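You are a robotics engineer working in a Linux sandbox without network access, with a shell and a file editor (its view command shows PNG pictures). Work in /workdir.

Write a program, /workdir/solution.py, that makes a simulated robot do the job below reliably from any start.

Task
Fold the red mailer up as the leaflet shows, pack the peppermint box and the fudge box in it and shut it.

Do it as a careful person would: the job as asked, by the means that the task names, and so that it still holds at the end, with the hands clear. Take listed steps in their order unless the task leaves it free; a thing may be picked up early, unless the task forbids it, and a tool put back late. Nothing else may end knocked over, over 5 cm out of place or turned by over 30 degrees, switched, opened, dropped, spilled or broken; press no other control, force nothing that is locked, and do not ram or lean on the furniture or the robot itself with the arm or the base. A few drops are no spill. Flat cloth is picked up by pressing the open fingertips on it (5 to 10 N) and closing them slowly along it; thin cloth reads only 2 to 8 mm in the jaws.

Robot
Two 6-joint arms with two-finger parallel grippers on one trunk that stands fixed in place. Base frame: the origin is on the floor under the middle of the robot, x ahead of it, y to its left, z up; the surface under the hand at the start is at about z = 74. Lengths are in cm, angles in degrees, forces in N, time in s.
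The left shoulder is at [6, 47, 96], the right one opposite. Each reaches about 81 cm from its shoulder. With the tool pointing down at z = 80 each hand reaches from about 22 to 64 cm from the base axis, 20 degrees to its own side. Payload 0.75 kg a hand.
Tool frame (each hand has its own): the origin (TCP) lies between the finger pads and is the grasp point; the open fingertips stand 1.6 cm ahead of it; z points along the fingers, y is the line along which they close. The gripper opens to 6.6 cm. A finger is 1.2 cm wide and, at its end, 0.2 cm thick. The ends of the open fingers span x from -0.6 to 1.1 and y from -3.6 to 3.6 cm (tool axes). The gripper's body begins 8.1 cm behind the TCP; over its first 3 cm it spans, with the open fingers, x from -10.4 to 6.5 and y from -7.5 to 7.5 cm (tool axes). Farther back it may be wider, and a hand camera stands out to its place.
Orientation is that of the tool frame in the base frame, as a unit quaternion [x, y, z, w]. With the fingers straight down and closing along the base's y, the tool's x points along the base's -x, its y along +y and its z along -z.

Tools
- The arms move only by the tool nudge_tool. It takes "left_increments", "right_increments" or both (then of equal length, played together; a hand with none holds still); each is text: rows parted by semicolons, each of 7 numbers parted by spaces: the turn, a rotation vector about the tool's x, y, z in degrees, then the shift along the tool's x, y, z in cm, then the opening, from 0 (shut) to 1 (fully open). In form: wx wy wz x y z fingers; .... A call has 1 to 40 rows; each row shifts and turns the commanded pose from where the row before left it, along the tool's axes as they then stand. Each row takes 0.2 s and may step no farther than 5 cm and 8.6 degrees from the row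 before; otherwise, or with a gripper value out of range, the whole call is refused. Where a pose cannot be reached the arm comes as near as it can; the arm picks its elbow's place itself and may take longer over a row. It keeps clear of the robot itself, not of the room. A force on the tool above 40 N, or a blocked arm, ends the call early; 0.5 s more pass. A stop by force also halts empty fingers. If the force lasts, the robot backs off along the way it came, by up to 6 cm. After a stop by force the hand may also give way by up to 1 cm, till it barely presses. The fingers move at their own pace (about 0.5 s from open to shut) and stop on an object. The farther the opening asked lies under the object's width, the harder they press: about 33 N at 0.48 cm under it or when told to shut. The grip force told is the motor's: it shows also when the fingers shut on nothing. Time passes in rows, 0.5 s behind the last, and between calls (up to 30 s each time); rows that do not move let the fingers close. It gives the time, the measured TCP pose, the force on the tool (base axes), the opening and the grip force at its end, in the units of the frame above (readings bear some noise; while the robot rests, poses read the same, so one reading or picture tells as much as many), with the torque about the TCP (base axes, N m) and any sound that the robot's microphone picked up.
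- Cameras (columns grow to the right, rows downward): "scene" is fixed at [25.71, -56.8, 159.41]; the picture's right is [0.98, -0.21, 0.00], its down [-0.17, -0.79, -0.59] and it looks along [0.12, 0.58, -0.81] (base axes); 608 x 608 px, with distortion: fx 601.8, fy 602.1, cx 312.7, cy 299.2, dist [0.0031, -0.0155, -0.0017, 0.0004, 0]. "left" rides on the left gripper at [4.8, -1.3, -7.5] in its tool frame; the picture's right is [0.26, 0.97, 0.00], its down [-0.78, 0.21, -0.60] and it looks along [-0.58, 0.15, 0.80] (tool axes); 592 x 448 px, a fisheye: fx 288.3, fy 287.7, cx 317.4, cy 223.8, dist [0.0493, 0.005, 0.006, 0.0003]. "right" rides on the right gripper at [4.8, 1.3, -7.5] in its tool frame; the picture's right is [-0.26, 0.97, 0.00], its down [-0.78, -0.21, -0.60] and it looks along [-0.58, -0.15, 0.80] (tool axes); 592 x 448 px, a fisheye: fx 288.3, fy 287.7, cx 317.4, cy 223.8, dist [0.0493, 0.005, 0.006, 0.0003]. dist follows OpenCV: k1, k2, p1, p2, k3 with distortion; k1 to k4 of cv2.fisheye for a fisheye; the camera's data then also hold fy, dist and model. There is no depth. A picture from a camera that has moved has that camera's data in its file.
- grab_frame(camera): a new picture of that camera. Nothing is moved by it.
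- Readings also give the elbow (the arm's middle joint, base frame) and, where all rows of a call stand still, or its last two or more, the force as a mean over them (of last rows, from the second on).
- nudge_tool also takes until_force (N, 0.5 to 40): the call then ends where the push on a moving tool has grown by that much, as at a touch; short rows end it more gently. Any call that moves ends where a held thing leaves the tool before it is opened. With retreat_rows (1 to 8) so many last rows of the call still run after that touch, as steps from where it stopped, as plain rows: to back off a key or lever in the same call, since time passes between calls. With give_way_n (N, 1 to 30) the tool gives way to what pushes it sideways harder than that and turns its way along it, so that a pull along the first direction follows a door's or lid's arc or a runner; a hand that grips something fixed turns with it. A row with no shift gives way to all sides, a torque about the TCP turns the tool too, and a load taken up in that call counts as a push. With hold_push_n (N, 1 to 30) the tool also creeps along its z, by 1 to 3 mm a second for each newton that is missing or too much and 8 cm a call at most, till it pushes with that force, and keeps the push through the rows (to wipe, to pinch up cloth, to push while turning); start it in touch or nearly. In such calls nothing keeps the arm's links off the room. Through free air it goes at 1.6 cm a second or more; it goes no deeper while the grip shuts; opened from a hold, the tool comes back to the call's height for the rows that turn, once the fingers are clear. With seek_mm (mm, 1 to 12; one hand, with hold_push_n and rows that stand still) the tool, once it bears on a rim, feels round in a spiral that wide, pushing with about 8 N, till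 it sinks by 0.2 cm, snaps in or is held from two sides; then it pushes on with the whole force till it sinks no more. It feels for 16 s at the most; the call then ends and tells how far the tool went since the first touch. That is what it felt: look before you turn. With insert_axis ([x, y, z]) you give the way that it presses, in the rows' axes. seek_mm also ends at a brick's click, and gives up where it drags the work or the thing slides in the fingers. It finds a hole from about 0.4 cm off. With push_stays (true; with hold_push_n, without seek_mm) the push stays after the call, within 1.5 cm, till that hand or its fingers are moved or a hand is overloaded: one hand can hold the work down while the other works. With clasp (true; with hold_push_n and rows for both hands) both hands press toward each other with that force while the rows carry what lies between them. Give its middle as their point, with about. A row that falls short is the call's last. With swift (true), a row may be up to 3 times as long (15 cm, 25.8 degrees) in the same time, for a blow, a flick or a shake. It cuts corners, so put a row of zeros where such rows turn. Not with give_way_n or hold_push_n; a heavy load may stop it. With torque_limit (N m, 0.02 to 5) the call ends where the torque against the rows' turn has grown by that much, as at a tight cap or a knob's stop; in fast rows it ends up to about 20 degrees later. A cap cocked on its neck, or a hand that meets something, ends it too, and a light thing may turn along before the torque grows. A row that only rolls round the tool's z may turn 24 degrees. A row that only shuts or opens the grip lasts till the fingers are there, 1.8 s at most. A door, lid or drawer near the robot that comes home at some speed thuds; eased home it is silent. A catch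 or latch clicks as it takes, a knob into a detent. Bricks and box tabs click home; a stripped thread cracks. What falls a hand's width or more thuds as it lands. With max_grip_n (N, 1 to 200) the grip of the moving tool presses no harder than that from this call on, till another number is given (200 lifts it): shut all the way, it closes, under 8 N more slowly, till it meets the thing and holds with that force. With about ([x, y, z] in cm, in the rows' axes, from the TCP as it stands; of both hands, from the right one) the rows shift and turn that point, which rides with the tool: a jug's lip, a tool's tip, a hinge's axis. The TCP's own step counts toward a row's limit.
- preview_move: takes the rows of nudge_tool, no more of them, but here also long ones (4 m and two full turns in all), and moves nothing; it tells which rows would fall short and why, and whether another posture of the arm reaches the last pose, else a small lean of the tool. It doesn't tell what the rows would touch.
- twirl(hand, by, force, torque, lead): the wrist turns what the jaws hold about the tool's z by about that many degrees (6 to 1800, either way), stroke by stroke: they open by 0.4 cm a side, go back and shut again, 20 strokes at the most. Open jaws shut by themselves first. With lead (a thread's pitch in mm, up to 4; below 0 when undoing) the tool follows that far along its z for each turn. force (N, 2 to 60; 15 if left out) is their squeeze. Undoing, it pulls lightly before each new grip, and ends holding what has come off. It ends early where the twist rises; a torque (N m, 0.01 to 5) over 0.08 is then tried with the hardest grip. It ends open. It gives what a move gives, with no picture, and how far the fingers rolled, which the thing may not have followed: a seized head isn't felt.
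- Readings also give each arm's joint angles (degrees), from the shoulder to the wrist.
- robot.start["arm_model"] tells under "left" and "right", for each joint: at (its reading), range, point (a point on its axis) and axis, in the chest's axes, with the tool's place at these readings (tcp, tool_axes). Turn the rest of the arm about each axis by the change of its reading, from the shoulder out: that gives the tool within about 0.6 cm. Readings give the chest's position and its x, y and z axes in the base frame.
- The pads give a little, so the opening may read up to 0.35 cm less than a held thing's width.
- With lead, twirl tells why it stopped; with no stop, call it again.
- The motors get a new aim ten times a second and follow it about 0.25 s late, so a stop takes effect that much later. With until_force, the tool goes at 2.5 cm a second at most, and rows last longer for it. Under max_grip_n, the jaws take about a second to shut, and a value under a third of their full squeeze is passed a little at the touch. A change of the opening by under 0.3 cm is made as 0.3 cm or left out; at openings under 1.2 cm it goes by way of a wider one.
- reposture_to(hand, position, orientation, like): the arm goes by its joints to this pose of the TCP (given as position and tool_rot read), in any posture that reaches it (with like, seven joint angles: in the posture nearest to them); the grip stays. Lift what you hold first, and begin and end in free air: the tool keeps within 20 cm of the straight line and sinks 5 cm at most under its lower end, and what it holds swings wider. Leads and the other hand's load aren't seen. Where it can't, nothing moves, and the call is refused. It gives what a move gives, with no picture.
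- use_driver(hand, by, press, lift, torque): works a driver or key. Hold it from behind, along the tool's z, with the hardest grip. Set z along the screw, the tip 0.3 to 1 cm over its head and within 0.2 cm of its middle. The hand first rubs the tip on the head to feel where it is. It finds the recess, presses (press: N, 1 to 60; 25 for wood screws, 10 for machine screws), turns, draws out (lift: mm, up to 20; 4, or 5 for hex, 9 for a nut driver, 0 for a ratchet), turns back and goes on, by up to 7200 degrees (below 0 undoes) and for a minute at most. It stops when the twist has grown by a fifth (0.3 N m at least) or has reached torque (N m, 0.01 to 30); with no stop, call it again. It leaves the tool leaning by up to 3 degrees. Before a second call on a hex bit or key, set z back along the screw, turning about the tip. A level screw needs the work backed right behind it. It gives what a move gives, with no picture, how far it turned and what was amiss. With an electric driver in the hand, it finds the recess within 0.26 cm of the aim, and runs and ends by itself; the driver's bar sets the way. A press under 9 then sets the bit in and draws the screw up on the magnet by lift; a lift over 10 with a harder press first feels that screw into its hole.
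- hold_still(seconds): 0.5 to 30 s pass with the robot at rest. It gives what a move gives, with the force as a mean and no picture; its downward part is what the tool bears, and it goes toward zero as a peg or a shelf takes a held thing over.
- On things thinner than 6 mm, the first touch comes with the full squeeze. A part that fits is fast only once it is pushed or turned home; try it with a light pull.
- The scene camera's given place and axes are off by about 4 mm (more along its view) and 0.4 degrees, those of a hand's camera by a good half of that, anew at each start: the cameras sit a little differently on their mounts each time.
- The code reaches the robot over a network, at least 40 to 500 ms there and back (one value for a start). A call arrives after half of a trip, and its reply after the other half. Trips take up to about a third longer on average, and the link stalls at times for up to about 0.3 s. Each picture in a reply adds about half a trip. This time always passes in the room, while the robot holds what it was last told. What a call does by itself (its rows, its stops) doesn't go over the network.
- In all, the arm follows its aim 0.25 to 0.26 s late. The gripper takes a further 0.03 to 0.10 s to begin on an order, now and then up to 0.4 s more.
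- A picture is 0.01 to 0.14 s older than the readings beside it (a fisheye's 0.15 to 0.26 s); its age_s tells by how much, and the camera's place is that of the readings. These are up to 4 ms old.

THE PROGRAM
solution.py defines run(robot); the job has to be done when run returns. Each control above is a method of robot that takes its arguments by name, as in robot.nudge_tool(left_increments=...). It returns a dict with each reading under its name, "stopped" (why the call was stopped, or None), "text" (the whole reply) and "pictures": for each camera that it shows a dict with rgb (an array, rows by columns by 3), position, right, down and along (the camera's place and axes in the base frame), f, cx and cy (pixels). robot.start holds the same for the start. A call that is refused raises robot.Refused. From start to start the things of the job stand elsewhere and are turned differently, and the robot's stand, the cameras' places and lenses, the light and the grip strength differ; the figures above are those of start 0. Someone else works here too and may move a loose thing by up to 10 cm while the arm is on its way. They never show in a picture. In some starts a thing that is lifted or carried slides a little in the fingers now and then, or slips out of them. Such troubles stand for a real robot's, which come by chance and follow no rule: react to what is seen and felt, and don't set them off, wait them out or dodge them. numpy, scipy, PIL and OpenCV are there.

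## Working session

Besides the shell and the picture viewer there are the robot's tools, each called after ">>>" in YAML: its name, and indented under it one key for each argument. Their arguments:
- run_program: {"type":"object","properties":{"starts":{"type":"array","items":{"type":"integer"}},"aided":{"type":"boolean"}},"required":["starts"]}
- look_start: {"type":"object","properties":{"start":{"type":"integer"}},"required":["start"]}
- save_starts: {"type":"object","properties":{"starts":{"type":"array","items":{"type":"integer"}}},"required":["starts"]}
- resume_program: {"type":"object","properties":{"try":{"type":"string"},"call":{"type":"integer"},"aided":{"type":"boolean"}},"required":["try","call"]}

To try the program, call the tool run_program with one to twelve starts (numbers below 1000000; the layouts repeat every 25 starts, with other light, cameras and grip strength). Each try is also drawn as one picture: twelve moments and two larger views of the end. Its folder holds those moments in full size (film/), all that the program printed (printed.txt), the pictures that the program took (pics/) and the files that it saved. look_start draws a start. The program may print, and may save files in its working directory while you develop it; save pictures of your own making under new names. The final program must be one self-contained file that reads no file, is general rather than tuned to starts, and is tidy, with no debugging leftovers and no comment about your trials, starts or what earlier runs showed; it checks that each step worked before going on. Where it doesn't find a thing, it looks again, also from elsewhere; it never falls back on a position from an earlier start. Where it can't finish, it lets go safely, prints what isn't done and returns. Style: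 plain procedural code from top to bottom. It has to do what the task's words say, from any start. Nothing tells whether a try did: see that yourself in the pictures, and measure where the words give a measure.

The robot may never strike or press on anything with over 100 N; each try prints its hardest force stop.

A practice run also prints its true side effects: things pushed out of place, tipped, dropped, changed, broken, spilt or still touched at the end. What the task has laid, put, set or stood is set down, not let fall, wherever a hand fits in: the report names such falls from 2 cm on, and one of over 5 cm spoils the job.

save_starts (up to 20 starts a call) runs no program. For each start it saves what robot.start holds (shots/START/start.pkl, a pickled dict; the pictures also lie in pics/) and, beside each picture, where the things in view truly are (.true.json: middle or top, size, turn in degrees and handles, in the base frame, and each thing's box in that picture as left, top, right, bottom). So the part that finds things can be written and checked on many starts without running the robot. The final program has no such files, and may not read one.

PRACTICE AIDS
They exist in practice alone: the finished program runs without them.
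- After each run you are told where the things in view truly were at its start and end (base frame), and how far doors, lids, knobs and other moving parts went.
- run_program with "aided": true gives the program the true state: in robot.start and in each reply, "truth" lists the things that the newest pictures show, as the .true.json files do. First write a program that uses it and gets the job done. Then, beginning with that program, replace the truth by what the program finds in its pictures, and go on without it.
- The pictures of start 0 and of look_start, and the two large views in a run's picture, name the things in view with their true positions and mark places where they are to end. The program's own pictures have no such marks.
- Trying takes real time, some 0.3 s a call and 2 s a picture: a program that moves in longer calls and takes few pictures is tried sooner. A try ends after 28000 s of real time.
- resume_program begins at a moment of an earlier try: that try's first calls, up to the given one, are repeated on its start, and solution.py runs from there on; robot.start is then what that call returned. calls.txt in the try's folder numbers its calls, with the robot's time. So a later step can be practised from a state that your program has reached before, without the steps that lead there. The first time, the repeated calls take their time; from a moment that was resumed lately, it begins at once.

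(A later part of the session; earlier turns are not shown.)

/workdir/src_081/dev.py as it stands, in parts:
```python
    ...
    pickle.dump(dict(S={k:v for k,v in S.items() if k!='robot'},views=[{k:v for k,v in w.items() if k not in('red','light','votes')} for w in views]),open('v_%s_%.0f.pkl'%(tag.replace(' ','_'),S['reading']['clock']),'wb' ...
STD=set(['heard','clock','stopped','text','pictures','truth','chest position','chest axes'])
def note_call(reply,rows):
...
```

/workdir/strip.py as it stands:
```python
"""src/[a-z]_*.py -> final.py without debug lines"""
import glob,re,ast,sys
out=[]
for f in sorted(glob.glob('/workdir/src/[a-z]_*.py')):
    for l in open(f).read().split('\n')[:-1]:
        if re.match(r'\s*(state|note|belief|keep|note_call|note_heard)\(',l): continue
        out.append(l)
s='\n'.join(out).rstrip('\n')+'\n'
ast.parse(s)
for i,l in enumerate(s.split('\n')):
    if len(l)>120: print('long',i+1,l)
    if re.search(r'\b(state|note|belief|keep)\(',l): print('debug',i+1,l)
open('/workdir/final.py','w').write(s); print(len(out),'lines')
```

```bash
cd /workdir; for r in runs/088_*; do echo $r; sed -n '/== flap done/,/== wings done/p' $r/log.txt | grep -E "^(bent|left bent|swept|RETRY)" | cut -c1-170; done; echo; grep -E "RETRY|BAD|TROUBLE|ODD" runs/088_*/log.txt | cut -c1-200
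```

```text
runs/088_start112
bent M(0.5,-0.4,0.2,y0,t0) B=89 T=67 lw=75 |l 2.6,9.5,12.8 e-0.0,-0.0,0.0 f15 w0.20 |r 6.0,-6.4,11.9 e0.0,0.0,0.0 f6 w0.20 
left bent M(0.4,-0.5,0.1,y0,t0) B=90 F=90 T=67 lw=42 |l 0.2,14.3,19.2 e-0.1,-0.1,-0.1 f13 |r 6.0,-6.4,11.9 e0.0,0.0,-0.0 f6 w0.20 
swept M(0.4,-0.5,0.2,y0,t0) B=90 T=67 lw=142 |l 6.0,5.7,12.0 e0.2,0.1,0.1 f15 |r 6.0,-6.4,11.9 e-0.0,0.0,-0.0 f6 w0.20 
swept M(0.6,-0.5,0.2,y-1,t0) B=90 T=67 lw=172 rw=145 |l 5.8,4.9,11.9 e0.1,-0.3,0.0 f6 w0.73 |r 6.0,-5.5,11.9 e0.2,0.1,0.1 f15 
runs/088_start113
bent M(-0.6,-0.4,0.2,y1,t0) B=90 T=67 lw=72 |l 2.5,10.0,12.7 e-0.3,0.4,-0.1 f14 w0.21 |r 6.2,-6.2,11.8 e0.1,0.2,-0.1 f4 w0.21 
left bent M(-0.6,-0.4,0.1,y1,t0) B=90 F=90 T=67 lw=40 |l 0.1,14.6,19.0 e-0.4,0.2,-0.3 f14 |r 6.2,-6.2,11.8 e0.1,0.2,-0.1 f4 w0.21 
swept M(-0.4,-0.4,0.1,y0,t0) B=90 T=67 lw=150 |l 6.2,5.9,11.6 e0.3,0.3,-0.3 f15 |r 6.3,-6.2,11.8 e0.1,0.2,-0.1 f4 w0.21 
swept M(0.1,-0.3,0.1,y-2,t0) B=90 T=67 lw=172 rw=133 |l 6.2,5.2,11.6 e0.3,0.0,-0.3 f5 w0.81 |r 5.7,-5.6,12.0 e-0.2,0.0,0.1 f17 
runs/088_start115
bent M(-0.2,-0.2,0.3,y1,t1) B=90 T=67 lw=74 |l 2.3,9.7,13.0 e-0.1,0.1,0.2 f17 w0.20 |r 6.0,-6.2,12.4 e0.1,0.2,0.5 f8 w0.22 
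left bent M(0.1,-0.0,0.4,y1,t2) B=90 F=90 L=-1 T=67 lw=41 |l -0.1,14.3,19.9 e-0.2,-0.1,0.5 f15 |r 6.0,-6.2,12.6 e0.1,0.2,0.7 f6 w0.20 
swept M(0.3,-0.1,0.5,y-0,t3) B=90 L=-1 T=67 lw=141 |l 5.5,5.8,12.0 e-0.2,0.2,0.1 f17 |r 6.1,-6.3,12.7 e0.2,0.1,0.8 f4 w0.20 
swept M(-0.1,0.3,0.3,y-0,t1) B=90 L=-1 T=67 lw=172 rw=136 |l 5.6,5.2,11.7 e0.0,0.0,-0.2 f8 w0.78 |r 5.5,-5.5,11.7 e-0.2,0.1,-0.2 f15 
runs/088_start117
bent M(0.7,-0.4,0.1,y1,t0) B=90 T=67 lw=74 |l 2.7,9.7,12.8 e0.1,0.1,0.1 f13 w0.20 |r 6.2,-6.1,12.2 e0.2,0.3,0.3 f5 w0.20 
left bent M(0.8,-0.3,0.1,y1,t0) B=90 F=91 T=67 lw=41 |l 0.4,14.4,19.5 e0.1,-0.0,0.1 f13 |r 6.3,-6.1,12.2 e0.2,0.3,0.3 f5 w0.20 
swept M(0.8,-0.3,0.2,y1,t0) B=90 T=67 lw=142 |l 6.0,5.5,12.0 e0.1,-0.1,0.1 f15 |r 6.3,-6.1,12.2 e0.2,0.3,0.3 f5 w0.20 
swept M(0.8,-0.2,0.1,y-0,t0) B=90 T=67 lw=172 rw=140 |l 6.0,5.0,12.0 e0.2,-0.2,0.1 f10 w0.79 |r 6.0,-5.6,11.8 e0.1,0.0,-0.1 f14 
runs/088_start119
bent M(0.0,-0.5,0.3,y1,t1) B=90 T=68 lw=74 |l 2.6,9.6,12.8 e0.1,0.1,-0.0 f15 w0.19 |r 5.9,-6.4,12.0 e-0.1,0.0,0.1 f8 w0.19 
left bent M(0.2,-0.4,0.3,y1,t2) B=90 F=90 T=68 lw=41 |l 0.1,14.4,19.5 e-0.2,0.0,0.2 f15 |r 5.8,-6.3,12.1 e-0.1,0.1,0.2 f7 w0.19 
swept M(0.4,-0.6,0.4,y-0,t2) B=90 L=-1 T=68 lw=138 |l 5.7,5.9,11.9 e0.0,0.3,-0.0 f16 |r 5.9,-6.5,12.2 e-0.0,-0.1,0.3 f5 w0.19 
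swept M(0.1,-0.2,0.2,y-0,t1) B=90 T=68 lw=172 rw=139 |l 5.7,5.3,11.6 e-0.0,0.1,-0.3 f5 w0.72 |r 5.7,-5.7,11.9 e-0.0,-0.1,-0.0 f16 
runs/088_start122
bent M(0.0,-0.5,0.4,y1,t2) L=-2 T=66 lw=75 |l 2.5,9.6,12.8 e0.1,0.1,0.1 f15 w0.18 |r 5.8,-6.2,12.4 e-0.0,0.2,0.5 f7 w0.18 
left bent M(0.2,-0.3,0.5,y0,t3) B=90 F=90 L=-2 T=66 lw=41 |l 0.2,14.6,19.6 e0.1,0.1,0.3 f14 |r 5.8,-6.1,12.6 e0.0,0.3,0.7 f5 w0.18 
swept M(0.4,-0.4,0.6,y0,t4) B=90 L=-3 T=66 lw=138 |l 5.6,5.9,11.8 e0.0,0.3,-0.1 f16 |r 5.9,-6.2,12.8 e0.1,0.2,0.9 f4 w0.18 
swept M(0.0,-0.2,0.4,y0,t2) B=90 L=-2 T=66 lw=172 rw=140 |l 5.6,5.3,11.6 e0.1,0.1,-0.3 f5 w0.74 |r 5.7,-5.9,12.0 e0.1,-0.3,0.1 f15 
runs/088_start13
bent M(0.2,-0.6,0.4,y1,t2) B=90 T=70 lw=74 |l 3.1,9.6,12.9 e0.4,0.1,0.1 f16 w0.18 |r 6.7,-6.4,12.3 e0.5,-0.0,0.4 f8 w0.20 
left bent M(0.1,-0.2,0.4,y-0,t3) B=90 F=90 L=-2 T=69 lw=41 |l 0.7,14.5,19.7 e0.2,0.0,0.3 f15 |r 6.4,-6.2,12.4 e0.3,0.2,0.5 f6 w0.18 
swept M(0.4,-0.3,0.5,y-0,t3) B=90 L=-2 T=69 lw=146 |l 6.2,5.7,11.8 e0.2,0.1,-0.1 f15 |r 6.5,-6.3,12.6 e0.4,0.1,0.7 f5 w0.18 
swept M(0.4,-0.2,0.3,y-0,t2) B=90 L=-2 T=69 lw=172 rw=135 |l 6.2,5.2,11.4 e0.2,-0.0,-0.4 f6 w0.79 |r 6.1,-5.5,12.2 e0.2,0.1,0.3 f17 
runs/088_start17
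bent M(0.6,-0.3,0.2,y1,t0) B=90 T=68 lw=74 |l 2.5,9.7,12.6 e-0.1,0.1,-0.2 f15 w0.20 |r 6.0,-6.2,11.9 e0.1,0.2,0.0 f4 w0.20 
left bent M(0.7,-0.2,0.1,y1,t0) B=90 F=90 T=68 lw=41 |l 0.1,14.6,19.1 e-0.1,0.2,-0.2 f13 |r 6.0,-6.2,11.9 e0.1,0.2,0.0 f4 w0.20 
swept M(0.7,-0.2,0.2,y1,t0) B=90 T=68 lw=146 |l 6.2,5.8,11.9 e0.5,0.2,0.1 f15 |r 6.0,-6.2,11.9 e0.1,0.2,0.0 f4 w0.20 
swept M(1.0,-0.2,0.1,y-0,t0) B=90 T=68 lw=172 rw=138 |l 6.0,4.9,12.0 e0.3,-0.3,0.1 f6 w0.80 |r 5.6,-5.6,12.1 e-0.1,0.0,0.3 f14 

runs/088_start112/log.txt:ODD 141 {'stops so far': '1, the hardest at 44 N', 'stopped in row 1 (right hand)': 'the force on the tool passed its limit at 44 N (the readings are from after the stop); th
runs/088_start112/log.txt:RETRY lay_ear_over an arm was blocked
runs/088_start112/log.txt:ODD 142 {'stops so far': '1, the hardest at 44 N'}
runs/088_start112/log.txt:ODD 143 {'stops so far': '1, the hardest at 44 N'}
runs/088_start112/log.txt:ODD 144 {'stops so far': '1, the hardest at 44 N'}
runs/088_start112/log.txt:ODD 145 {'stops so far': '1, the hardest at 44 N'}
runs/088_start112/log.txt:ODD 146 {'stops so far': '1, the hardest at 44 N'}
runs/088_start112/log.txt:ODD 147 {'stops so far': '1, the hardest at 44 N'}
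runs/088_start112/log.txt:ODD 148 {'stops so far': '1, the hardest at 44 N'}
runs/088_start112/log.txt:RETRY right back ear 0
runs/088_start112/log.txt:ODD 152 {'stops so far': '1, the hardest at 44 N'}
runs/088_start112/log.txt:ODD 153 {'stops so far': '1, the hardest at 44 N'}
runs/088_start112/log.txt:ODD 154 {'stops so far': '1, the hardest at 44 N'}
runs/088_start112/log.txt:ODD 155 {'stops so far': '1, the hardest at 44 N'}
runs/088_start112/log.txt:ODD 156 {'stops so far': '1, the hardest at 44 N'}
runs/088_start112/log.txt:ODD 157 {'stops so far': '1, the hardest at 44 N'}
runs/088_start112/log.txt:ODD 158 {'stops so far': '1, the hardest at 44 N'}
runs/088_start112/log.txt:ODD 159 {'stops so far': '1, the hardest at 44 N'}
runs/088_start112/log.txt:ODD 160 {'stops so far': '1, the hardest at 44 N'}
runs/088_start112/log.txt:ODD 161 {'stops so far': '1, the hardest at 44 N'}
runs/088_start112/log.txt:ODD 163 {'stops so far': '1, the hardest at 44 N'}
runs/088_start112/log.txt:ODD 164 {'stops so far': '1, the hardest at 44 N'}
runs/088_start112/log.txt:ODD 166 {'stops so far': '1, the hardest at 44 N'}
runs/088_start112/log.txt:ODD 167 {'stops so far': '1, the hardest at 44 N'}
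runs/088_start112/log.txt:ODD 168 {'stops so far': '1, the hardest at 44 N'}
runs/088_start112/log.txt:ODD 169 {'stops so far': '1, the hardest at 44 N'}
runs/088_start112/log.txt:ODD 172 {'stops so far': '1, the hardest at 44 N'}
runs/088_start112/log.txt:ODD 173 {'stops so far': '1, the hardest at 44 N'}
runs/088_start112/log.txt:ODD 174 {'stops so far': '1, the hardest at 44 N'}
runs/088_start112/log.txt:ODD 175 {'stops so far': '1, the hardest at 44 N'}
runs/088_start112/log.txt:ODD 176 {'stops so far': '1, the hardest at 44 N'}
runs/088_start112/log.txt:ODD 183 {'stops so far': '1, the hardest at 44 N'}
runs/088_start112/log.txt:ODD 184 {'stops so far': '1, the hardest at 44 N'}
runs/088_start112/log.txt:ODD 185 {'stops so far': '1, the hardest at 44 N'}
runs/088_start112/log.txt:ODD 186 {'stops so far': '1, the hardest at 44 N'}
runs/088_start112/log.txt:ODD 187 {'stops so far': '1, the hardest at 44 N'}
runs/088_start112/log.txt:ODD 188 {'stops so far': '1, the hardest at 44 N'}
runs/088_start112/log.txt:ODD 189 {'stops so far': '1, the hardest at 44 N'}
runs/088_start112/log.txt:ODD 190 {'stops so far': '1, the hardest at 44 N'}
runs/088_start112/log.txt:ODD 191 {'stops so far': '1, the hardest at 44 N'}
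runs/088_start112/log.txt:ODD 193 {'stops so far': '1, the hardest at 44 N'}
runs/088_start112/log.txt:ODD 194 {'stops so far': '1, the hardest at 44 N'}
runs/088_start112/log.txt:ODD 197 {'stops so far': '1, the hardest at 44 N'}
runs/088_start112/log.txt:ODD 198 {'stops so far': '1, the hardest at 44 N'}
runs/088_start112/log.txt:ODD 199 {'stops so far': '1, the hardest at 44 N'}
runs/088_start112/log.txt:ODD 200 {'stops so far': '1, the hardest at 44 N'}
runs/088_start112/log.txt:ODD 201 {'stops so far': '1, the hardest at 44 N'}
runs/088_start112/log.txt:ODD 205 {'stops so far': '1, the hardest at 44 N'}
runs/088_start112/log.txt:ODD 206 {'stops so far': '1, the hardest at 44 N'}
runs/088_start112/log.txt:ODD 208 {'stops so far': '1, the hardest at 44 N'}
runs/088_start112/log.txt:ODD 209 {'stops so far': '1, the hardest at 44 N'}
runs/088_start112/log.txt:ODD 210 {'stops so far': '1, the hardest at 44 N'}
runs/088_start112/log.txt:ODD 212 {'stops so far': '1, the hardest at 44 N'}
runs/088_start112/log.txt:ODD 213 {'stops so far': '1, the hardest at 44 N'}
runs/088_start112/log.txt:ODD 214 {'stops so far': '1, the hardest at 44 N'}
runs/088_start112/log.txt:ODD 215 {'stops so far': '1, the hardest at 44 N'}
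runs/088_start112/log.txt:ODD 217 {'stops so far': '1, the hardest at 44 N'}
runs/088_start112/log.txt:ODD 220 {'stops so far': '1, the hardest at 44 N'}
runs/088_start112/log.txt:ODD 223 {'stops so far': '1, the hardest at 44 N'}
runs/088_start112/log.txt:ODD 225 {'stops so far': '1, the hardest at 44 N'}
runs/088_start112/log.txt:ODD 226 {'stops so far': '1, the hardest at 44 N'}
runs/088_start112/log.txt:ODD 227 {'stops so far': '1, the hardest at 44 N'}
runs/088_start112/log.txt:ODD 228 {'stops so far': '1, the hardest at 44 N'}
runs/088_start112/log.txt:ODD 229 {'stops so far': '1, the hardest at 44 N'}
runs/088_start112/log.txt:ODD 233 {'stops so far': '1, the hardest at 44 N'}
runs/088_start112/log.txt:ODD 236 {'stops so far': '1, the hardest at 44 N'}
runs/088_start112/log.txt:ODD 237 {'stops so far': '1, the hardest at 44 N'}
runs/088_start112/log.txt:ODD 238 {'stops so far': '1, the hardest at 44 N'}
runs/088_start112/log.txt:ODD 240 {'stops so far': '1, the hardest at 44 N'}
runs/088_start112/log.txt:ODD 241 {'stops so far': '1, the hardest at 44 N'}
runs/088_start112/log.txt:ODD 243 {'stops so far': '1, the hardest at 44 N'}
runs/088_start112/log.txt:ODD 244 {'stops so far': '1, the hardest at 44 N'}
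runs/088_start112/log.txt:ODD 245 {'stops so far': '1, the hardest at 44 N'}
runs/088_start112/log.txt:ODD 248 {'stops so far': '1, the hardest at 44 N'}
runs/088_start112/log.txt:ODD 249 {'stops so far': '1, the hardest at 44 N'}
runs/088_start112/log.txt:ODD 250 {'stops so far': '1, the hardest at 44 N'}
runs/088_start112/log.txt:ODD 252 {'stops so far': '1, the hardest at 44 N'}
runs/088_start112/log.txt:ODD 255 {'stops so far': '1, the hardest at 44 N'}
runs/088_start112/log.txt:ODD 256 {'stops so far': '1, the hardest at 44 N'}
runs/088_start112/log.txt:ODD 257 {'stops so far': '1, the hardest at 44 N'}
runs/088_start112/log.txt:ODD 258 {'stops so far': '1, the hardest at 44 N'}
runs/088_start112/log.txt:ODD 261 {'stops so far': '1, the hardest at 44 N'}
runs/088_start112/log.txt:ODD 262 {'stops so far': '1, the hardest at 44 N'}
runs/088_start112/log.txt:ODD 263 {'stops so far': '1, the hardest at 44 N'}
runs/088_start112/log.txt:ODD 265 {'stops so far': '1, the hardest at 44 N'}
runs/088_start112/log.txt:ODD 266 {'stops so far': '1, the hardest at 44 N'}
runs/088_start112/log.txt:ODD 268 {'stops so far': '1, the hardest at 44 N'}
runs/088_start112/log.txt:ODD 269 {'stops so far': '1, the hardest at 44 N'}
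runs/088_start112/log.txt:ODD 270 {'stops so far': '1, the hardest at 44 N'}
runs/088_start112/log.txt:ODD 271 {'stops so far': '1, the hardest at 44 N'}
runs/088_start112/log.txt:ODD 279 {'stops so far': '1, the hardest at 44 N'}
runs/088_start112/log.txt:ODD 285 {'stops so far': '1, the hardest at 44 N'}
runs/088_start112/log.txt:ODD 286 {'stops so far': '1, the hardest at 44 N'}
runs/088_start112/log.txt:ODD 287 {'stops so far': '1, the hardest at 44 N'}
runs/088_start112/log.txt:ODD 288 {'stops so far': '1, the hardest at 44 N'}
runs/088_start112/log.txt:ODD 290 {'stops so far': '1, the hardest at 44 N'}
runs/088_start112/log.txt:ODD 291 {'stops so far': '1, the hardest at 44 N'}
runs/088_start112/log.txt:ODD 294 {'stops so far': '1, the hardest at 44 N'}
runs/088_start112/log.txt:ODD 295 {'stops so far': '1, the hardest at 44 N'}
runs/088_start112/log.txt:ODD 296 {'stops so far': '1, the hardest at 44 N'}
runs/088_start112/log.txt:ODD 302 {'stops so far': '1, the hardest at 44 N'}
runs/088_start112/log.txt:ODD 303 {'stops so far': '1, the hardest at 44 N'}
runs/088_start112/log.txt:ODD 304 {'stops so far': '1, the hardest at 44 N'}
runs/088_start112/log.txt:ODD 305 {'stops so far': '1, the hardest at 44 N'}
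runs/088_start112/log.txt:ODD 306 {'stops so far': '1, the hardest at 44 N'}
runs/088_start112/log.txt:ODD 308 {'stops so far': '1, the hardest at 44 N'}
runs/088_start112/log.txt:ODD 309 {'stops so far': '1, the hardest at 44 N'}
runs/088_start112/log.txt:ODD 310 {'stops so far': '1, the hardest at 44 N'}
runs/088_start112/log.txt:ODD 311 {'stops so far': '1, the hardest at 44 N'}
runs/088_start112/log.txt:ODD 312 {'stops so far': '1, the hardest at 44 N', 'stopped in row 1 (right hand)': 'the held thing left the tool; the commanded pose is now the measured one'}
runs/088_start112/log.txt:ODD 314 {'stops so far': '1, the hardest at 44 N'}
runs/088_start112/log.txt:ODD 317 {'stops so far': '1, the hardest at 44 N'}
runs/088_start112/log.txt:ODD 320 {'stops so far': '1, the hardest at 44 N'}
runs/088_start112/log.txt:ODD 323 {'stops so far': '1, the hardest at 44 N'}
runs/088_start112/log.txt:ODD 324 {'stops so far': '1, the hardest at 44 N'}
runs/088_start112/log.txt:ODD 325 {'stops so far': '1, the hardest at 44 N'}
runs/088_start112/log.txt:ODD 327 {'stops so far': '1, the hardest at 44 N'}
runs/088_start112/log.txt:ODD 331 {'stops so far': '1, the hardest at 44 N'}
runs/088_start112/log.txt:ODD 332 {'stops so far': '1, the hardest at 44 N'}
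runs/088_start112/log.txt:ODD 333 {'stops so far': '1, the hardest at 44 N'}
runs/088_start112/log.txt:ODD 334 {'stops so far': '1, the hardest at 44 N'}
runs/088_start112/log.txt:ODD 335 {'stops so far': '1, the hardest at 44 N'}
runs/088_start112/log.txt:ODD 337 {'stops so far': '1, the hardest at 44 N'}
runs/088_start112/log.txt:ODD 339 {'stops so far': '1, the hardest at 44 N'}
runs/088_start112/log.txt:ODD 342 {'stops so far': '1, the hardest at 44 N'}
runs/088_start112/log.txt:ODD 343 {'stops so far': '1, the hardest at 44 N'}
runs/088_start112/log.txt:ODD 344 {'stops so far': '1, the hardest at 44 N'}
runs/088_start112/log.txt:ODD 351 {'stops so far': '1, the hardest at 44 N'}
runs/088_start112/log.txt:ODD 352 {'stops so far': '1, the hardest at 44 N'}
runs/088_start112/log.txt:ODD 353 {'stops so far': '1, the hardest at 44 N'}
runs/088_start112/log.txt:ODD 354 {'stops so far': '1, the hardest at 44 N'}
runs/088_start112/log.txt:ODD 356 {'stops so far': '1, the hardest at 44 N'}
runs/088_start112/log.txt:ODD 357 {'stops so far': '1, the hardest at 44 N'}
runs/088_start112/log.txt:ODD 358 {'stops so far': '1, the hardest at 44 N'}
runs/088_start112/log.txt:ODD 359 {'stops so far': '1, the hardest at 44 N'}
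runs/088_start112/log.txt:ODD 360 {'stops so far': '1, the hardest at 44 N'}
runs/088_start112/log.txt:ODD 363 {'stops so far': '1, the hardest at 44 N'}
runs/088_start112/log.txt:ODD 364 {'stops so far': '1, the hardest at 44 N'}
runs/088_start112/log.txt:ODD 365 {'stops so far': '1, the hardest at 44 N'}
runs/088_start112/log.txt:ODD 367 {'stops so far': '1, the hardest at 44 N'}
runs/088_start112/log.txt:ODD 368 {'stops so far': '1, the hardest at 44 N'}
runs/088_start112/log.txt:ODD 371 {'stops so far': '1, the hardest at 44 N'}
runs/088_start112/log.txt:ODD 372 {'stops so far': '1, the hardest at 44 N'}
runs/088_start112/log.txt:ODD 373 {'stops so far': '1, the hardest at 44 N'}
runs/088_start112/log.txt:ODD 374 {'stops so far': '1, the hardest at 44 N'}
runs/088_start112/log.txt:ODD 378 {'stops so far': '1, the hardest at 44 N'}
runs/088_start112/log.txt:ODD 382 {'stops so far': '1, the hardest at 44 N'}
runs/088_start112/log.txt:ODD 383 {'stops so far': '1, the hardest at 44 N'}
runs/088_start112/log.txt:ODD 384 {'stops so far': '1, the hardest at 44 N'}
runs/088_start112/log.txt:ODD 385 {'stops so far': '1, the hardest at 44 N'}
runs/088_start112/log.txt:ODD 387 {'stops so far': '1, the hardest at 44 N'}
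runs/088_start112/log.txt:ODD 388 {'stops so far': '1, the hardest at 44 N'}
runs/088_start112/log.txt:ODD 391 {'stops so far': '1, the hardest at 44 N'}
runs/088_start112/log.txt:ODD 392 {'stops so far': '1, the hardest at 44 N'}
runs/088_start112/log.txt:ODD 393 {'stops so far': '1, the hardest at 44 N'}
runs/088_start112/log.txt:ODD 397 {'stops so far': '1, the hardest at 44 N'}
runs/088_start112/log.txt:ODD 398 {'stops so far': '1, the hardest at 44 N'}
runs/088_start112/log.txt:ODD 399 {'stops so far': '1, the hardest at 44 N'}
runs/088_start112/log.txt:ODD 400 {'stops so far': '1, the hardest at 44 N'}
runs/088_start112/log.txt:ODD 402 {'stops so far': '1, the hardest at 44 N'}
runs/088_start112/log.txt:ODD 403 {'stops so far': '1, the hardest at 44 N'}
runs/088_start112/log.txt:ODD 404 {'stops so far': '1, the hardest at 44 N'}
runs/088_start112/log.txt:ODD 405 {'stops so far': '1, the hardest at 44 N'}
runs/088_start112/log.txt:ODD 406 {'stops so far': '1, the hardest at 44 N'}
runs/088_start112/log.txt:ODD 408 {'stops so far': '1, the hardest at 44 N'}
runs/088_start112/log.txt:ODD 411 {'stops so far': '1, the hardest at 44 N'}
runs/088_start112/log.txt:ODD 414 {'stops so far': '1, the hardest at 44 N'}
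runs/088_start112/log.txt:ODD 415 {'stops so far': '1, the hardest at 44 N'}
runs/088_start112/log.txt:ODD 416 {'stops so far': '1, the hardest at 44 N'}
runs/088_start112/log.txt:ODD 418 {'stops so far': '1, the hardest at 44 N'}
runs/088_start112/log.txt:ODD 422 {'stops so far': '1, the hardest at 44 N'}
runs/088_start112/log.txt:ODD 423 {'stops so far': '1, the hardest at 44 N'}
runs/088_start112/log.txt:ODD 424 {'stops so far': '1, the hardest at 44 N'}
runs/088_start112/log.txt:ODD 425 {'stops so far': '1, the hardest at 44 N'}
runs/088_start112/log.txt:ODD 426 {'stops so far': '1, the hardest at 44 N'}
runs/088_start112/log.txt:ODD 427 {'stops so far': '1, the hardest at 44 N'}
runs/088_start112/log.txt:ODD 429 {'stops so far': '1, the hardest at 44 N'}
runs/088_start112/log.txt:ODD 431 {'stops so far': '1, the hardest at 44 N'}
runs/088_start112/log.txt:ODD 434 {'stops so far': '1, the hardest at 44 N'}
runs/088_start112/log.txt:ODD 435 {'stops so far': '1, the hardest at 44 N'}
runs/088_start112/log.txt:ODD 436 {'stops so far': '1, the hardest at 44 N'}
runs/088_start112/log.txt:ODD 443 {'stops so far': '1, the hardest at 44 N'}
runs/088_start112/log.txt:ODD 444 {'stops so far': '1, the hardest at 44 N'}
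runs/088_start112/log.txt:ODD 445 {'stops so far': '1, the hardest at 44 N'}
runs/088_start112/log.txt:ODD 446 {'stops so far': '1, the hardest at 44 N'}
runs/088_start112/log.txt:ODD 450 {'stops so far': '1, the hardest at 44 N'}
runs/088_start112/log.txt:ODD 453 {'stops so far': '1, the hardest at 44 N'}
runs/088_start112/log.txt:ODD 454 {'stops so far': '1, the hardest at 44 N'}
runs/088_start112/log.txt:ODD 455 {'stops so far': '1, the hardest at 44 N'}
runs/088_start112/log.txt:ODD 458 {'stops so far': '1, the hardest at 44 N'}
runs/088_start112/log.txt:ODD 459 {'stops so far': '1, the hardest at 44 N'}
runs/088_start112/log.txt:ODD 461 {'stops so far': '1, the hardest at 44 N'}
runs/088_start112/log.txt:ODD 462 {'stops so far': '1, the hardest at 44 N'}
runs/088_start112/log.txt:ODD 463 {'stops so far': '1, the hardest at 44 N'}
runs/088_start112/log.txt:ODD 466 {'stops so far': '1, the hardest at 44 N'}
runs/088_start112/log.txt:ODD 467 {'stops so far': '1, the hardest at 44 N'}
runs/088_start112/log.txt:ODD 468 {'stops so far': '1, the hardest at 44 N'}
runs/088_start112/log.txt:ODD 472 {'stops so far': '1, the hardest at 44 N'}
runs/088_start112/log.txt:ODD 474 {'stops so far': '1, the hardest at 44 N'}
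runs/088_start112/log.txt:ODD 476 {'stops so far': '1, the hardest at 44 N'}
runs/088_start112/log.txt:ODD 478 {'stops so far': '1, the hardest at 44 N'}
runs/088_start112/log.txt:ODD 479 {'stops so far': '1, the hardest at 44 N'}
runs/088_start112/log.txt:ODD 482 {'stops so far': '1, the hardest at 44 N'}
runs/088_start112/log.txt:ODD 486 {'stops so far': '1, the hardest at 44 N'}
runs/088_start112/log.txt:ODD 489 {'stops so far': '1, the hardest at 44 N'}
runs/088_start112/log.txt:ODD 490 {'stops so far': '1, the hardest at 44 N'}
runs/088_start112/log.txt:ODD 491 {'stops so far': '1, the hardest at 44 N'}
runs/088_start112/log.txt:ODD 494 {'stops so far': '1, the hardest at 44 N'}
runs/088_start112/log.txt:ODD 495 {'stops so far': '1, the hardest at 44 N'}
runs/088_start112/log.txt:ODD 497 {'stops so far': '1, the hardest at 44 N'}
runs/088_start112/log.txt:ODD 498 {'stops so far': '1, the hardest at 44 N'}
runs/088_start112/log.txt:ODD 499 {'stops so far': '1, the hardest at 44 N'}
runs/088_start112/log.txt:ODD 502 {'stops so far': '1, the hardest at 44 N'}
runs/088_start112/log.txt:ODD 503 {'stops so far': '1, the hardest at 44 N'}
runs/088_start112/log.txt:ODD 504 {'stops so far': '1, the hardest at 44 N'}
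runs/088_start112/log.txt:ODD 508 {'stops so far': '1, the hardest at 44 N'}
runs/088_start112/log.txt:ODD 510 {'stops so far': '1, the hardest at 44 N'}
runs/088_start112/log.txt:ODD 512 {'stops so far': '1, the hardest at 44 N'}
runs/088_start112/log.txt:ODD 514 {'stops so far': '1, the hardest at 44 N'}
runs/088_start112/log.txt:ODD 515 {'stops so far': '1, the hardest at 44 N'}
runs/088_start112/log.txt:ODD 518 {'stops so far': '1, the hardest at 44 N'}
runs/088_start112/log.txt:ODD 522 {'stops so far': '1, the hardest at 44 N'}
runs/088_start112/log.txt:ODD 523 {'stops so far': '1, the hardest at 44 N'}
runs/088_start112/log.txt:ODD 524 {'stops so far': '1, the hardest at 44 N'}
runs/088_start112/log.txt:ODD 525 {'stops so far': '1, the hardest at 44 N'}
runs/088_start112/log.txt:ODD 527 {'stops so far': '1, the hardest at 44 N'}
runs/088_start112/log.txt:ODD 528 {'stops so far': '1, the hardest at 44 N'}
runs/088_start112/log.txt:ODD 529 {'stops so far': '1, the hardest at 44 N'}
runs/088_start112/log.txt:ODD 531 {'stops so far': '1, the hardest at 44 N'}
runs/088_start112/log.txt:ODD 532 {'stops so far': '1, the hardest at 44 N'}
runs/088_start112/log.txt:ODD 533 {'stops so far': '1, the hardest at 44 N'}
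runs/088_start112/log.txt:ODD 536 {'stops so far': '1, the hardest at 44 N'}
runs/088_start112/log.txt:ODD 537 {'stops so far': '1, the hardest at 44 N'}
runs/088_start112/log.txt:ODD 539 {'stops so far': '1, the hardest at 44 N'}
runs/088_start112/log.txt:ODD 540 {'stops so far': '1, the hardest at 44 N'}
runs/088_start112/log.txt:ODD 543 {'stops so far': '1, the hardest at 44 N'}
runs/088_start112/log.txt:ODD 544 {'stops so far': '1, the hardest at 44 N'}
runs/088_start112/log.txt:ODD 545 {'stops so far': '1, the hardest at 44 N'}
runs/088_start112/log.txt:ODD 546 {'stops so far': '1, the hardest at 44 N'}
runs/088_start112/log.txt:ODD 552 {'stops so far': '1, the hardest at 44 N'}
runs/088_start112/log.txt:ODD 553 {'stops so far': '1, the hardest at 44 N'}
runs/088_start112/log.txt:ODD 554 {'stops so far': '1, the hardest at 44 N'}
runs/088_start112/log.txt:ODD 555 {'stops so far': '1, the hardest at 44 N'}
runs/088_start112/log.txt:ODD 556 {'stops so far': '1, the hardest at 44 N'}
runs/088_start112/log.txt:ODD 557 {'stops so far': '1, the hardest at 44 N'}
runs/088_start112/log.txt:ODD 558 {'stops so far': '1, the hardest at 44 N'}
runs/088_start112/log.txt:ODD 560 {'stops so far': '1, the hardest at 44 N'}
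runs/088_start112/log.txt:ODD 561 {'stops so far': '1, the hardest at 44 N'}
runs/088_start112/log.txt:ODD 562 {'stops so far': '1, the hardest at 44 N'}
runs/088_start112/log.txt:ODD 563 {'stops so far': '1, the hardest at 44 N'}
runs/088_start112/log.txt:ODD 565 {'stops so far': '1, the hardest at 44 N'}
runs/088_start112/log.txt:ODD 566 {'stops so far': '1, the hardest at 44 N'}
runs/088_start112/log.txt:ODD 569 {'stops so far': '1, the hardest at 44 N'}
runs/088_start112/log.txt:ODD 570 {'stops so far': '1, the hardest at 44 N'}
runs/088_start112/log.txt:ODD 571 {'stops so far': '1, the hardest at 44 N'}
runs/088_start112/log.txt:ODD 573 {'stops so far': '1, the hardest at 44 N'}
runs/088_start112/log.txt:ODD 574 {'stops so far': '1, the hardest at 44 N'}
runs/088_start112/log.txt:ODD 575 {'stops so far': '1, the hardest at 44 N'}
runs/088_start112/log.txt:ODD 577 {'stops so far': '1, the hardest at 44 N'}
runs/088_start112/log.txt:ODD 578 {'stops so far': '1, the hardest at 44 N'}
runs/088_start112/log.txt:ODD 580 {'stops so far': '1, the hardest at 44 N'}
runs/088_start112/log.txt:ODD 581 {'stops so far': '1, the hardest at 44 N'}
runs/088_start112/log.txt:ODD 582 {'stops so far': '1, the hardest at 44 N'}
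runs/088_start112/log.txt:ODD 583 {'stops so far': '1, the hardest at 44 N'}
runs/088_start112/log.txt:ODD 584 {'stops so far': '1, the hardest at 44 N'}
runs/088_start112/log.txt:ODD 586 {'stops so far': '1, the hardest at 44 N'}
runs/088_start112/log.txt:ODD 587 {'stops so far': '1, the hardest at 44 N'}
runs/088_start112/log.txt:ODD 589 {'stops so far': '1, the hardest at 44 N'}
runs/088_start112/log.txt:ODD 590 {'stops so far': '1, the hardest at 44 N'}
runs/088_start112/log.txt:ODD 591 {'stops so far': '1, the hardest at 44 N'}
runs/088_start112/log.txt:ODD 592 {'stops so far': '1, the hardest at 44 N'}
runs/088_start112/log.txt:ODD 596 {'stops so far': '1, the hardest at 44 N'}
runs/088_start112/log.txt:ODD 601 {'stops so far': '1, the hardest at 44 N'}
runs/088_start112/log.txt:ODD 602 {'stops so far': '1, the hardest at 44 N'}
runs/088_start112/log.txt:ODD 605 {'stops so far': '1, the hardest at 44 N'}
runs/088_start112/log.txt:ODD 606 {'stops so far': '1, the hardest at 44 N'}
runs/088_start112/log.txt:ODD 607 {'stops so far': '1, the hardest at 44 N'}
runs/088_start112/log.txt:ODD 608 {'stops so far': '1, the hardest at 44 N'}
runs/088_start112/log.txt:ODD 610 {'stops so far': '1, the hardest at 44 N'}
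runs/088_start112/log.txt:ODD 611 {'stops so far': '1, the hardest at 44 N'}
runs/088_start112/log.txt:ODD 612 {'stops so far': '1, the hardest at 44 N'}
runs/088_start112/log.txt:ODD 613 {'stops so far': '1, the hardest at 44 N'}
runs/088_start112/log.txt:ODD 616 {'stops so far': '1, the hardest at 44 N'}
runs/088_start112/log.txt:ODD 620 {'stops so far': '1, the hardest at 44 N'}
runs/088_start112/log.txt:ODD 621 {'stops so far': '1, the hardest at 44 N'}
runs/088_start112/log.txt:ODD 622 {'stops so far': '1, the hardest at 44 N'}
runs/088_start112/log.txt:ODD 623 {'stops so far': '1, the hardest at 44 N'}
runs/088_start112/log.txt:ODD 624 {'stops so far': '1, the hardest at 44 N'}
runs/088_start112/log.txt:ODD 626 {'stops so far': '1, the hardest at 44 N'}
runs/088_start112/log.txt:ODD 627 {'stops so far': '1, the hardest at 44 N'}
runs/088_start112/log.txt:ODD 629 {'stops so far': '1, the hardest at 44 N'}
runs/088_start112/log.txt:ODD 631 {'stops so far': '1, the hardest at 44 N'}
runs/088_start112/log.txt:ODD 634 {'stops so far': '1, the hardest at 44 N'}
runs/088_start112/log.txt:ODD 635 {'stops so far': '1, the hardest at 44 N'}
runs/088_start112/log.txt:ODD 636 {'stops so far': '1, the hardest at 44 N'}
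runs/088_start112/log.txt:ODD 637 {'stops so far': '1, the hardest at 44 N'}
runs/088_start112/log.txt:ODD 645 {'stops so far': '1, the hardest at 44 N'}
runs/088_start113/log.txt:ODD 327 {'stopped in row 1 (right hand)': 'the held thing left the tool; the commanded pose is now the measured one'}
runs/088_start113/log.txt:ODD 640 {'stopped in row 4 (left hand)': 'the held thing left the tool; the commanded pose is now the measured one'}
runs/088_start117/log.txt:ODD 256 {'stopped in row 1 (right hand)': 'the held thing left the tool; the commanded pose is now the measured one'}
runs/088_start117/log.txt:ODD 354 {'stopped in row 1 (left hand)': 'the held thing left the tool; the commanded pose is now the measured one'}
runs/088_start119/log.txt:ODD 380 {'stopped in row 1 (left hand)': 'the held thing left the tool; the commanded pose is now the measured one'}
runs/088_start119/log.txt:ODD 595 {'stopped in row 4 (left hand)': 'the held thing left the tool; the commanded pose is now the measured one'}
runs/088_start122/log.txt:ODD 302 {'stopped in row 1 (right hand)': 'the held thing left the tool; the commanded pose is now the measured one'}
runs/088_start122/log.txt:ODD 304 {'stopped in row 1 (right hand)': 'the held thing left the tool; the commanded pose is now the measured one'}
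runs/088_start122/log.txt:ODD 395 {'stopped in row 2 (left hand)': 'the held thing left the tool; the commanded pose is now the measured one'}
runs/088_start122/log.txt:ODD 397 {'stopped in row 1 (left hand)': 'the held thing left the tool; the commanded pose is now the measured one'}
runs/088_start17/log.txt:ODD 253 {'stopped in row 2 (right hand)': 'the held thing left the tool; the commanded pose is now the measured one'}
runs/088_start17/log.txt:ODD 255 {'stopped in row 1 (right hand)': 'the held thing left the tool; the commanded pose is now the measured one'}
runs/088_start17/log.txt:ODD 570 {'stopped in row 4 (left hand)': 'the held thing left the tool; the commanded pose is now the measured one'}
```

```bash
cd /workdir && grep -n -B6 -A10 "blocked" runs/088_start112/log.txt | cut -c1-230; grep -n -i -E "stop" runs/088_start112/calls.txt | cut -c1-300 | head; grep -n -i stop runs/082_start112/calls.txt | cut -c1-300 | head -3
```

```text
59-closed M(0.6,0.0,0.2,y-1,t0) |l 8.8,13.6,0.3 e0.5,1.4,0.1 f26 w2.60 
60-arc M(0.7,0.0,0.2,y-2,t0) lbe=43 |l 8.9,12.4,3.9 e0.1,0.6,-0.4 f28 w2.31 
61-pushed M(0.7,0.0,0.2,y-2,t0) lbe=172 |l 8.6,3.9,2.0 e0.3,0.1,0.4 f24 |r 8.5,-2.9,0.6 e0.2,-0.2,-0.1 f15 
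62-fit 0.96 [31.5 -3.1 -5.5] M(0.3,-0.2,y-1) 
63-== ear1 done, call 131, t=242 M(0.3,-0.2,0.2,y-1,t0) lbe=101 |l 4.6,12.8,14.4 e0.3,-0.1,0.4 f7 |r 4.7,-13.4,13.8 e-0.1,-0.2,-0.2 f11 
64-ODD 141 {'stops so far': '1, the hardest at 44 N', 'stopped in row 1 (right hand)': 'the force on the tool passed its limit at 44 N (the readings are from after the stop); the commanded pose is now the measured one'}
65:RETRY lay_ear_over an arm was blocked
66-ODD 142 {'stops so far': '1, the hardest at 44 N'}
67-ODD 143 {'stops so far': '1, the hardest at 44 N'}
68-ODD 144 {'stops so far': '1, the hardest at 44 N'}
69-ODD 145 {'stops so far': '1, the hardest at 44 N'}
70-ODD 146 {'stops so far': '1, the hardest at 44 N'}
71-ODD 147 {'stops so far': '1, the hardest at 44 N'}
72-ODD 148 {'stops so far': '1, the hardest at 44 N'}
73-fit 0.96 [31.6 -3.3 -5.6] M(0.3,-0.3,y-0) 
74-RETRY right back ear 0
75-ODD 152 {'stops so far': '1, the hardest at 44 N'}
```

```bash
cd /workdir && sed -i "s/^STD=set(\['heard',/STD=set(['stops so far','heard',/" src/dev.py; for r in runs/088_* runs/083_* runs/081_*; do echo -n "${r#runs/}: "; grep -E "^(closed|arc) " $r/log.txt | sed -E 's/^(closed|arc).*\|([lr]) [^ ]*,([-0-9.]+) e[^ ]* f([0-9]+).*/\2z\3:\4/' | tr '\n' ' '; echo; done; sed -n '138,142p' runs/088_start112/calls.txt | cut -c1-260; grep -h RETRY runs/088_*/log.txt | cut -c1-100
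```

```text
088_start112: lz0.3:26 lz3.9:28 rz0.4:28 rz4.0:12 
088_start113: lz0.3:26 lz3.6:31 rz0.0:18 rz4.3:15 
088_start115: lz0.3:28 lz4.7:30 rz0.3:25 rz4.5:8 
088_start117: lz0.2:19 lz4.3:27 rz0.3:28 rz4.3:18 
088_start119: lz0.2:20 lz4.6:27 rz0.2:22 rz4.4:18 
088_start122: lz0.2:16 lz3.4:26 rz0.3:23 rz4.5:15 
088_start13: lz0.3:23 lz3.5:27 rz0.0:20 rz4.5:13 
088_start17: lz0.2:28 lz3.9:28 rz0.3:26 rz4.6:16 
083_start112: lz0.3:23 lz4.1:27 rz0.4:26 rz4.1:13 
083_start113: lz0.4:22 lz4.5:26 rz0.1:24 rz4.8:12 
083_start115: lz0.4:21 lz4.8:27 rz0.3:21 rz4.3:14 
083_start117: lz0.2:21 lz4.1:29 rz0.3:30 rz4.1:14 
081_start104: lz0.3:22 lz4.0:31 rz0.2:29 rz4.3:13 
081_start109: lz0.3:22 lz3.8:31 rz0.3:21 rz4.2:15 
081_start20: lz0.2:17 lz3.4:27 rz0.3:25 rz4.4:12 
081_start24: lz0.2:22 lz4.3:26 rz0.3:24 rz4.5:10 
081_start7: lz0.3:19 lz4.4:20 rz0.3:28 rz4.4:17 
081_start8: lz0.2:22 lz4.1:27 rz0.2:30 rz4.0:15 
138 257.7 s nudge_tool
139 259.1 s nudge_tool
140 261.6 s nudge_tool
141 266.1 s nudge_tool
142 267.6 s nudge_tool
RETRY lay_ear_over an arm was blocked
RETRY right back ear 0
```

```bash
cd /workdir && rm -rf src_088 && cp -r src src_088 && python3 strip.py && cp final.py solution.py && cp final.py final_089.py && python3 -c "import solution" && (python3 -m pyflakes solution.py 2>/dev/null; wc -l solution.py; grep -n -E "state\(|note\(|belief\(|keep\(|truth|open\(|pickle" solution.py)
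```

```text
1687 lines
1687 solution.py
```

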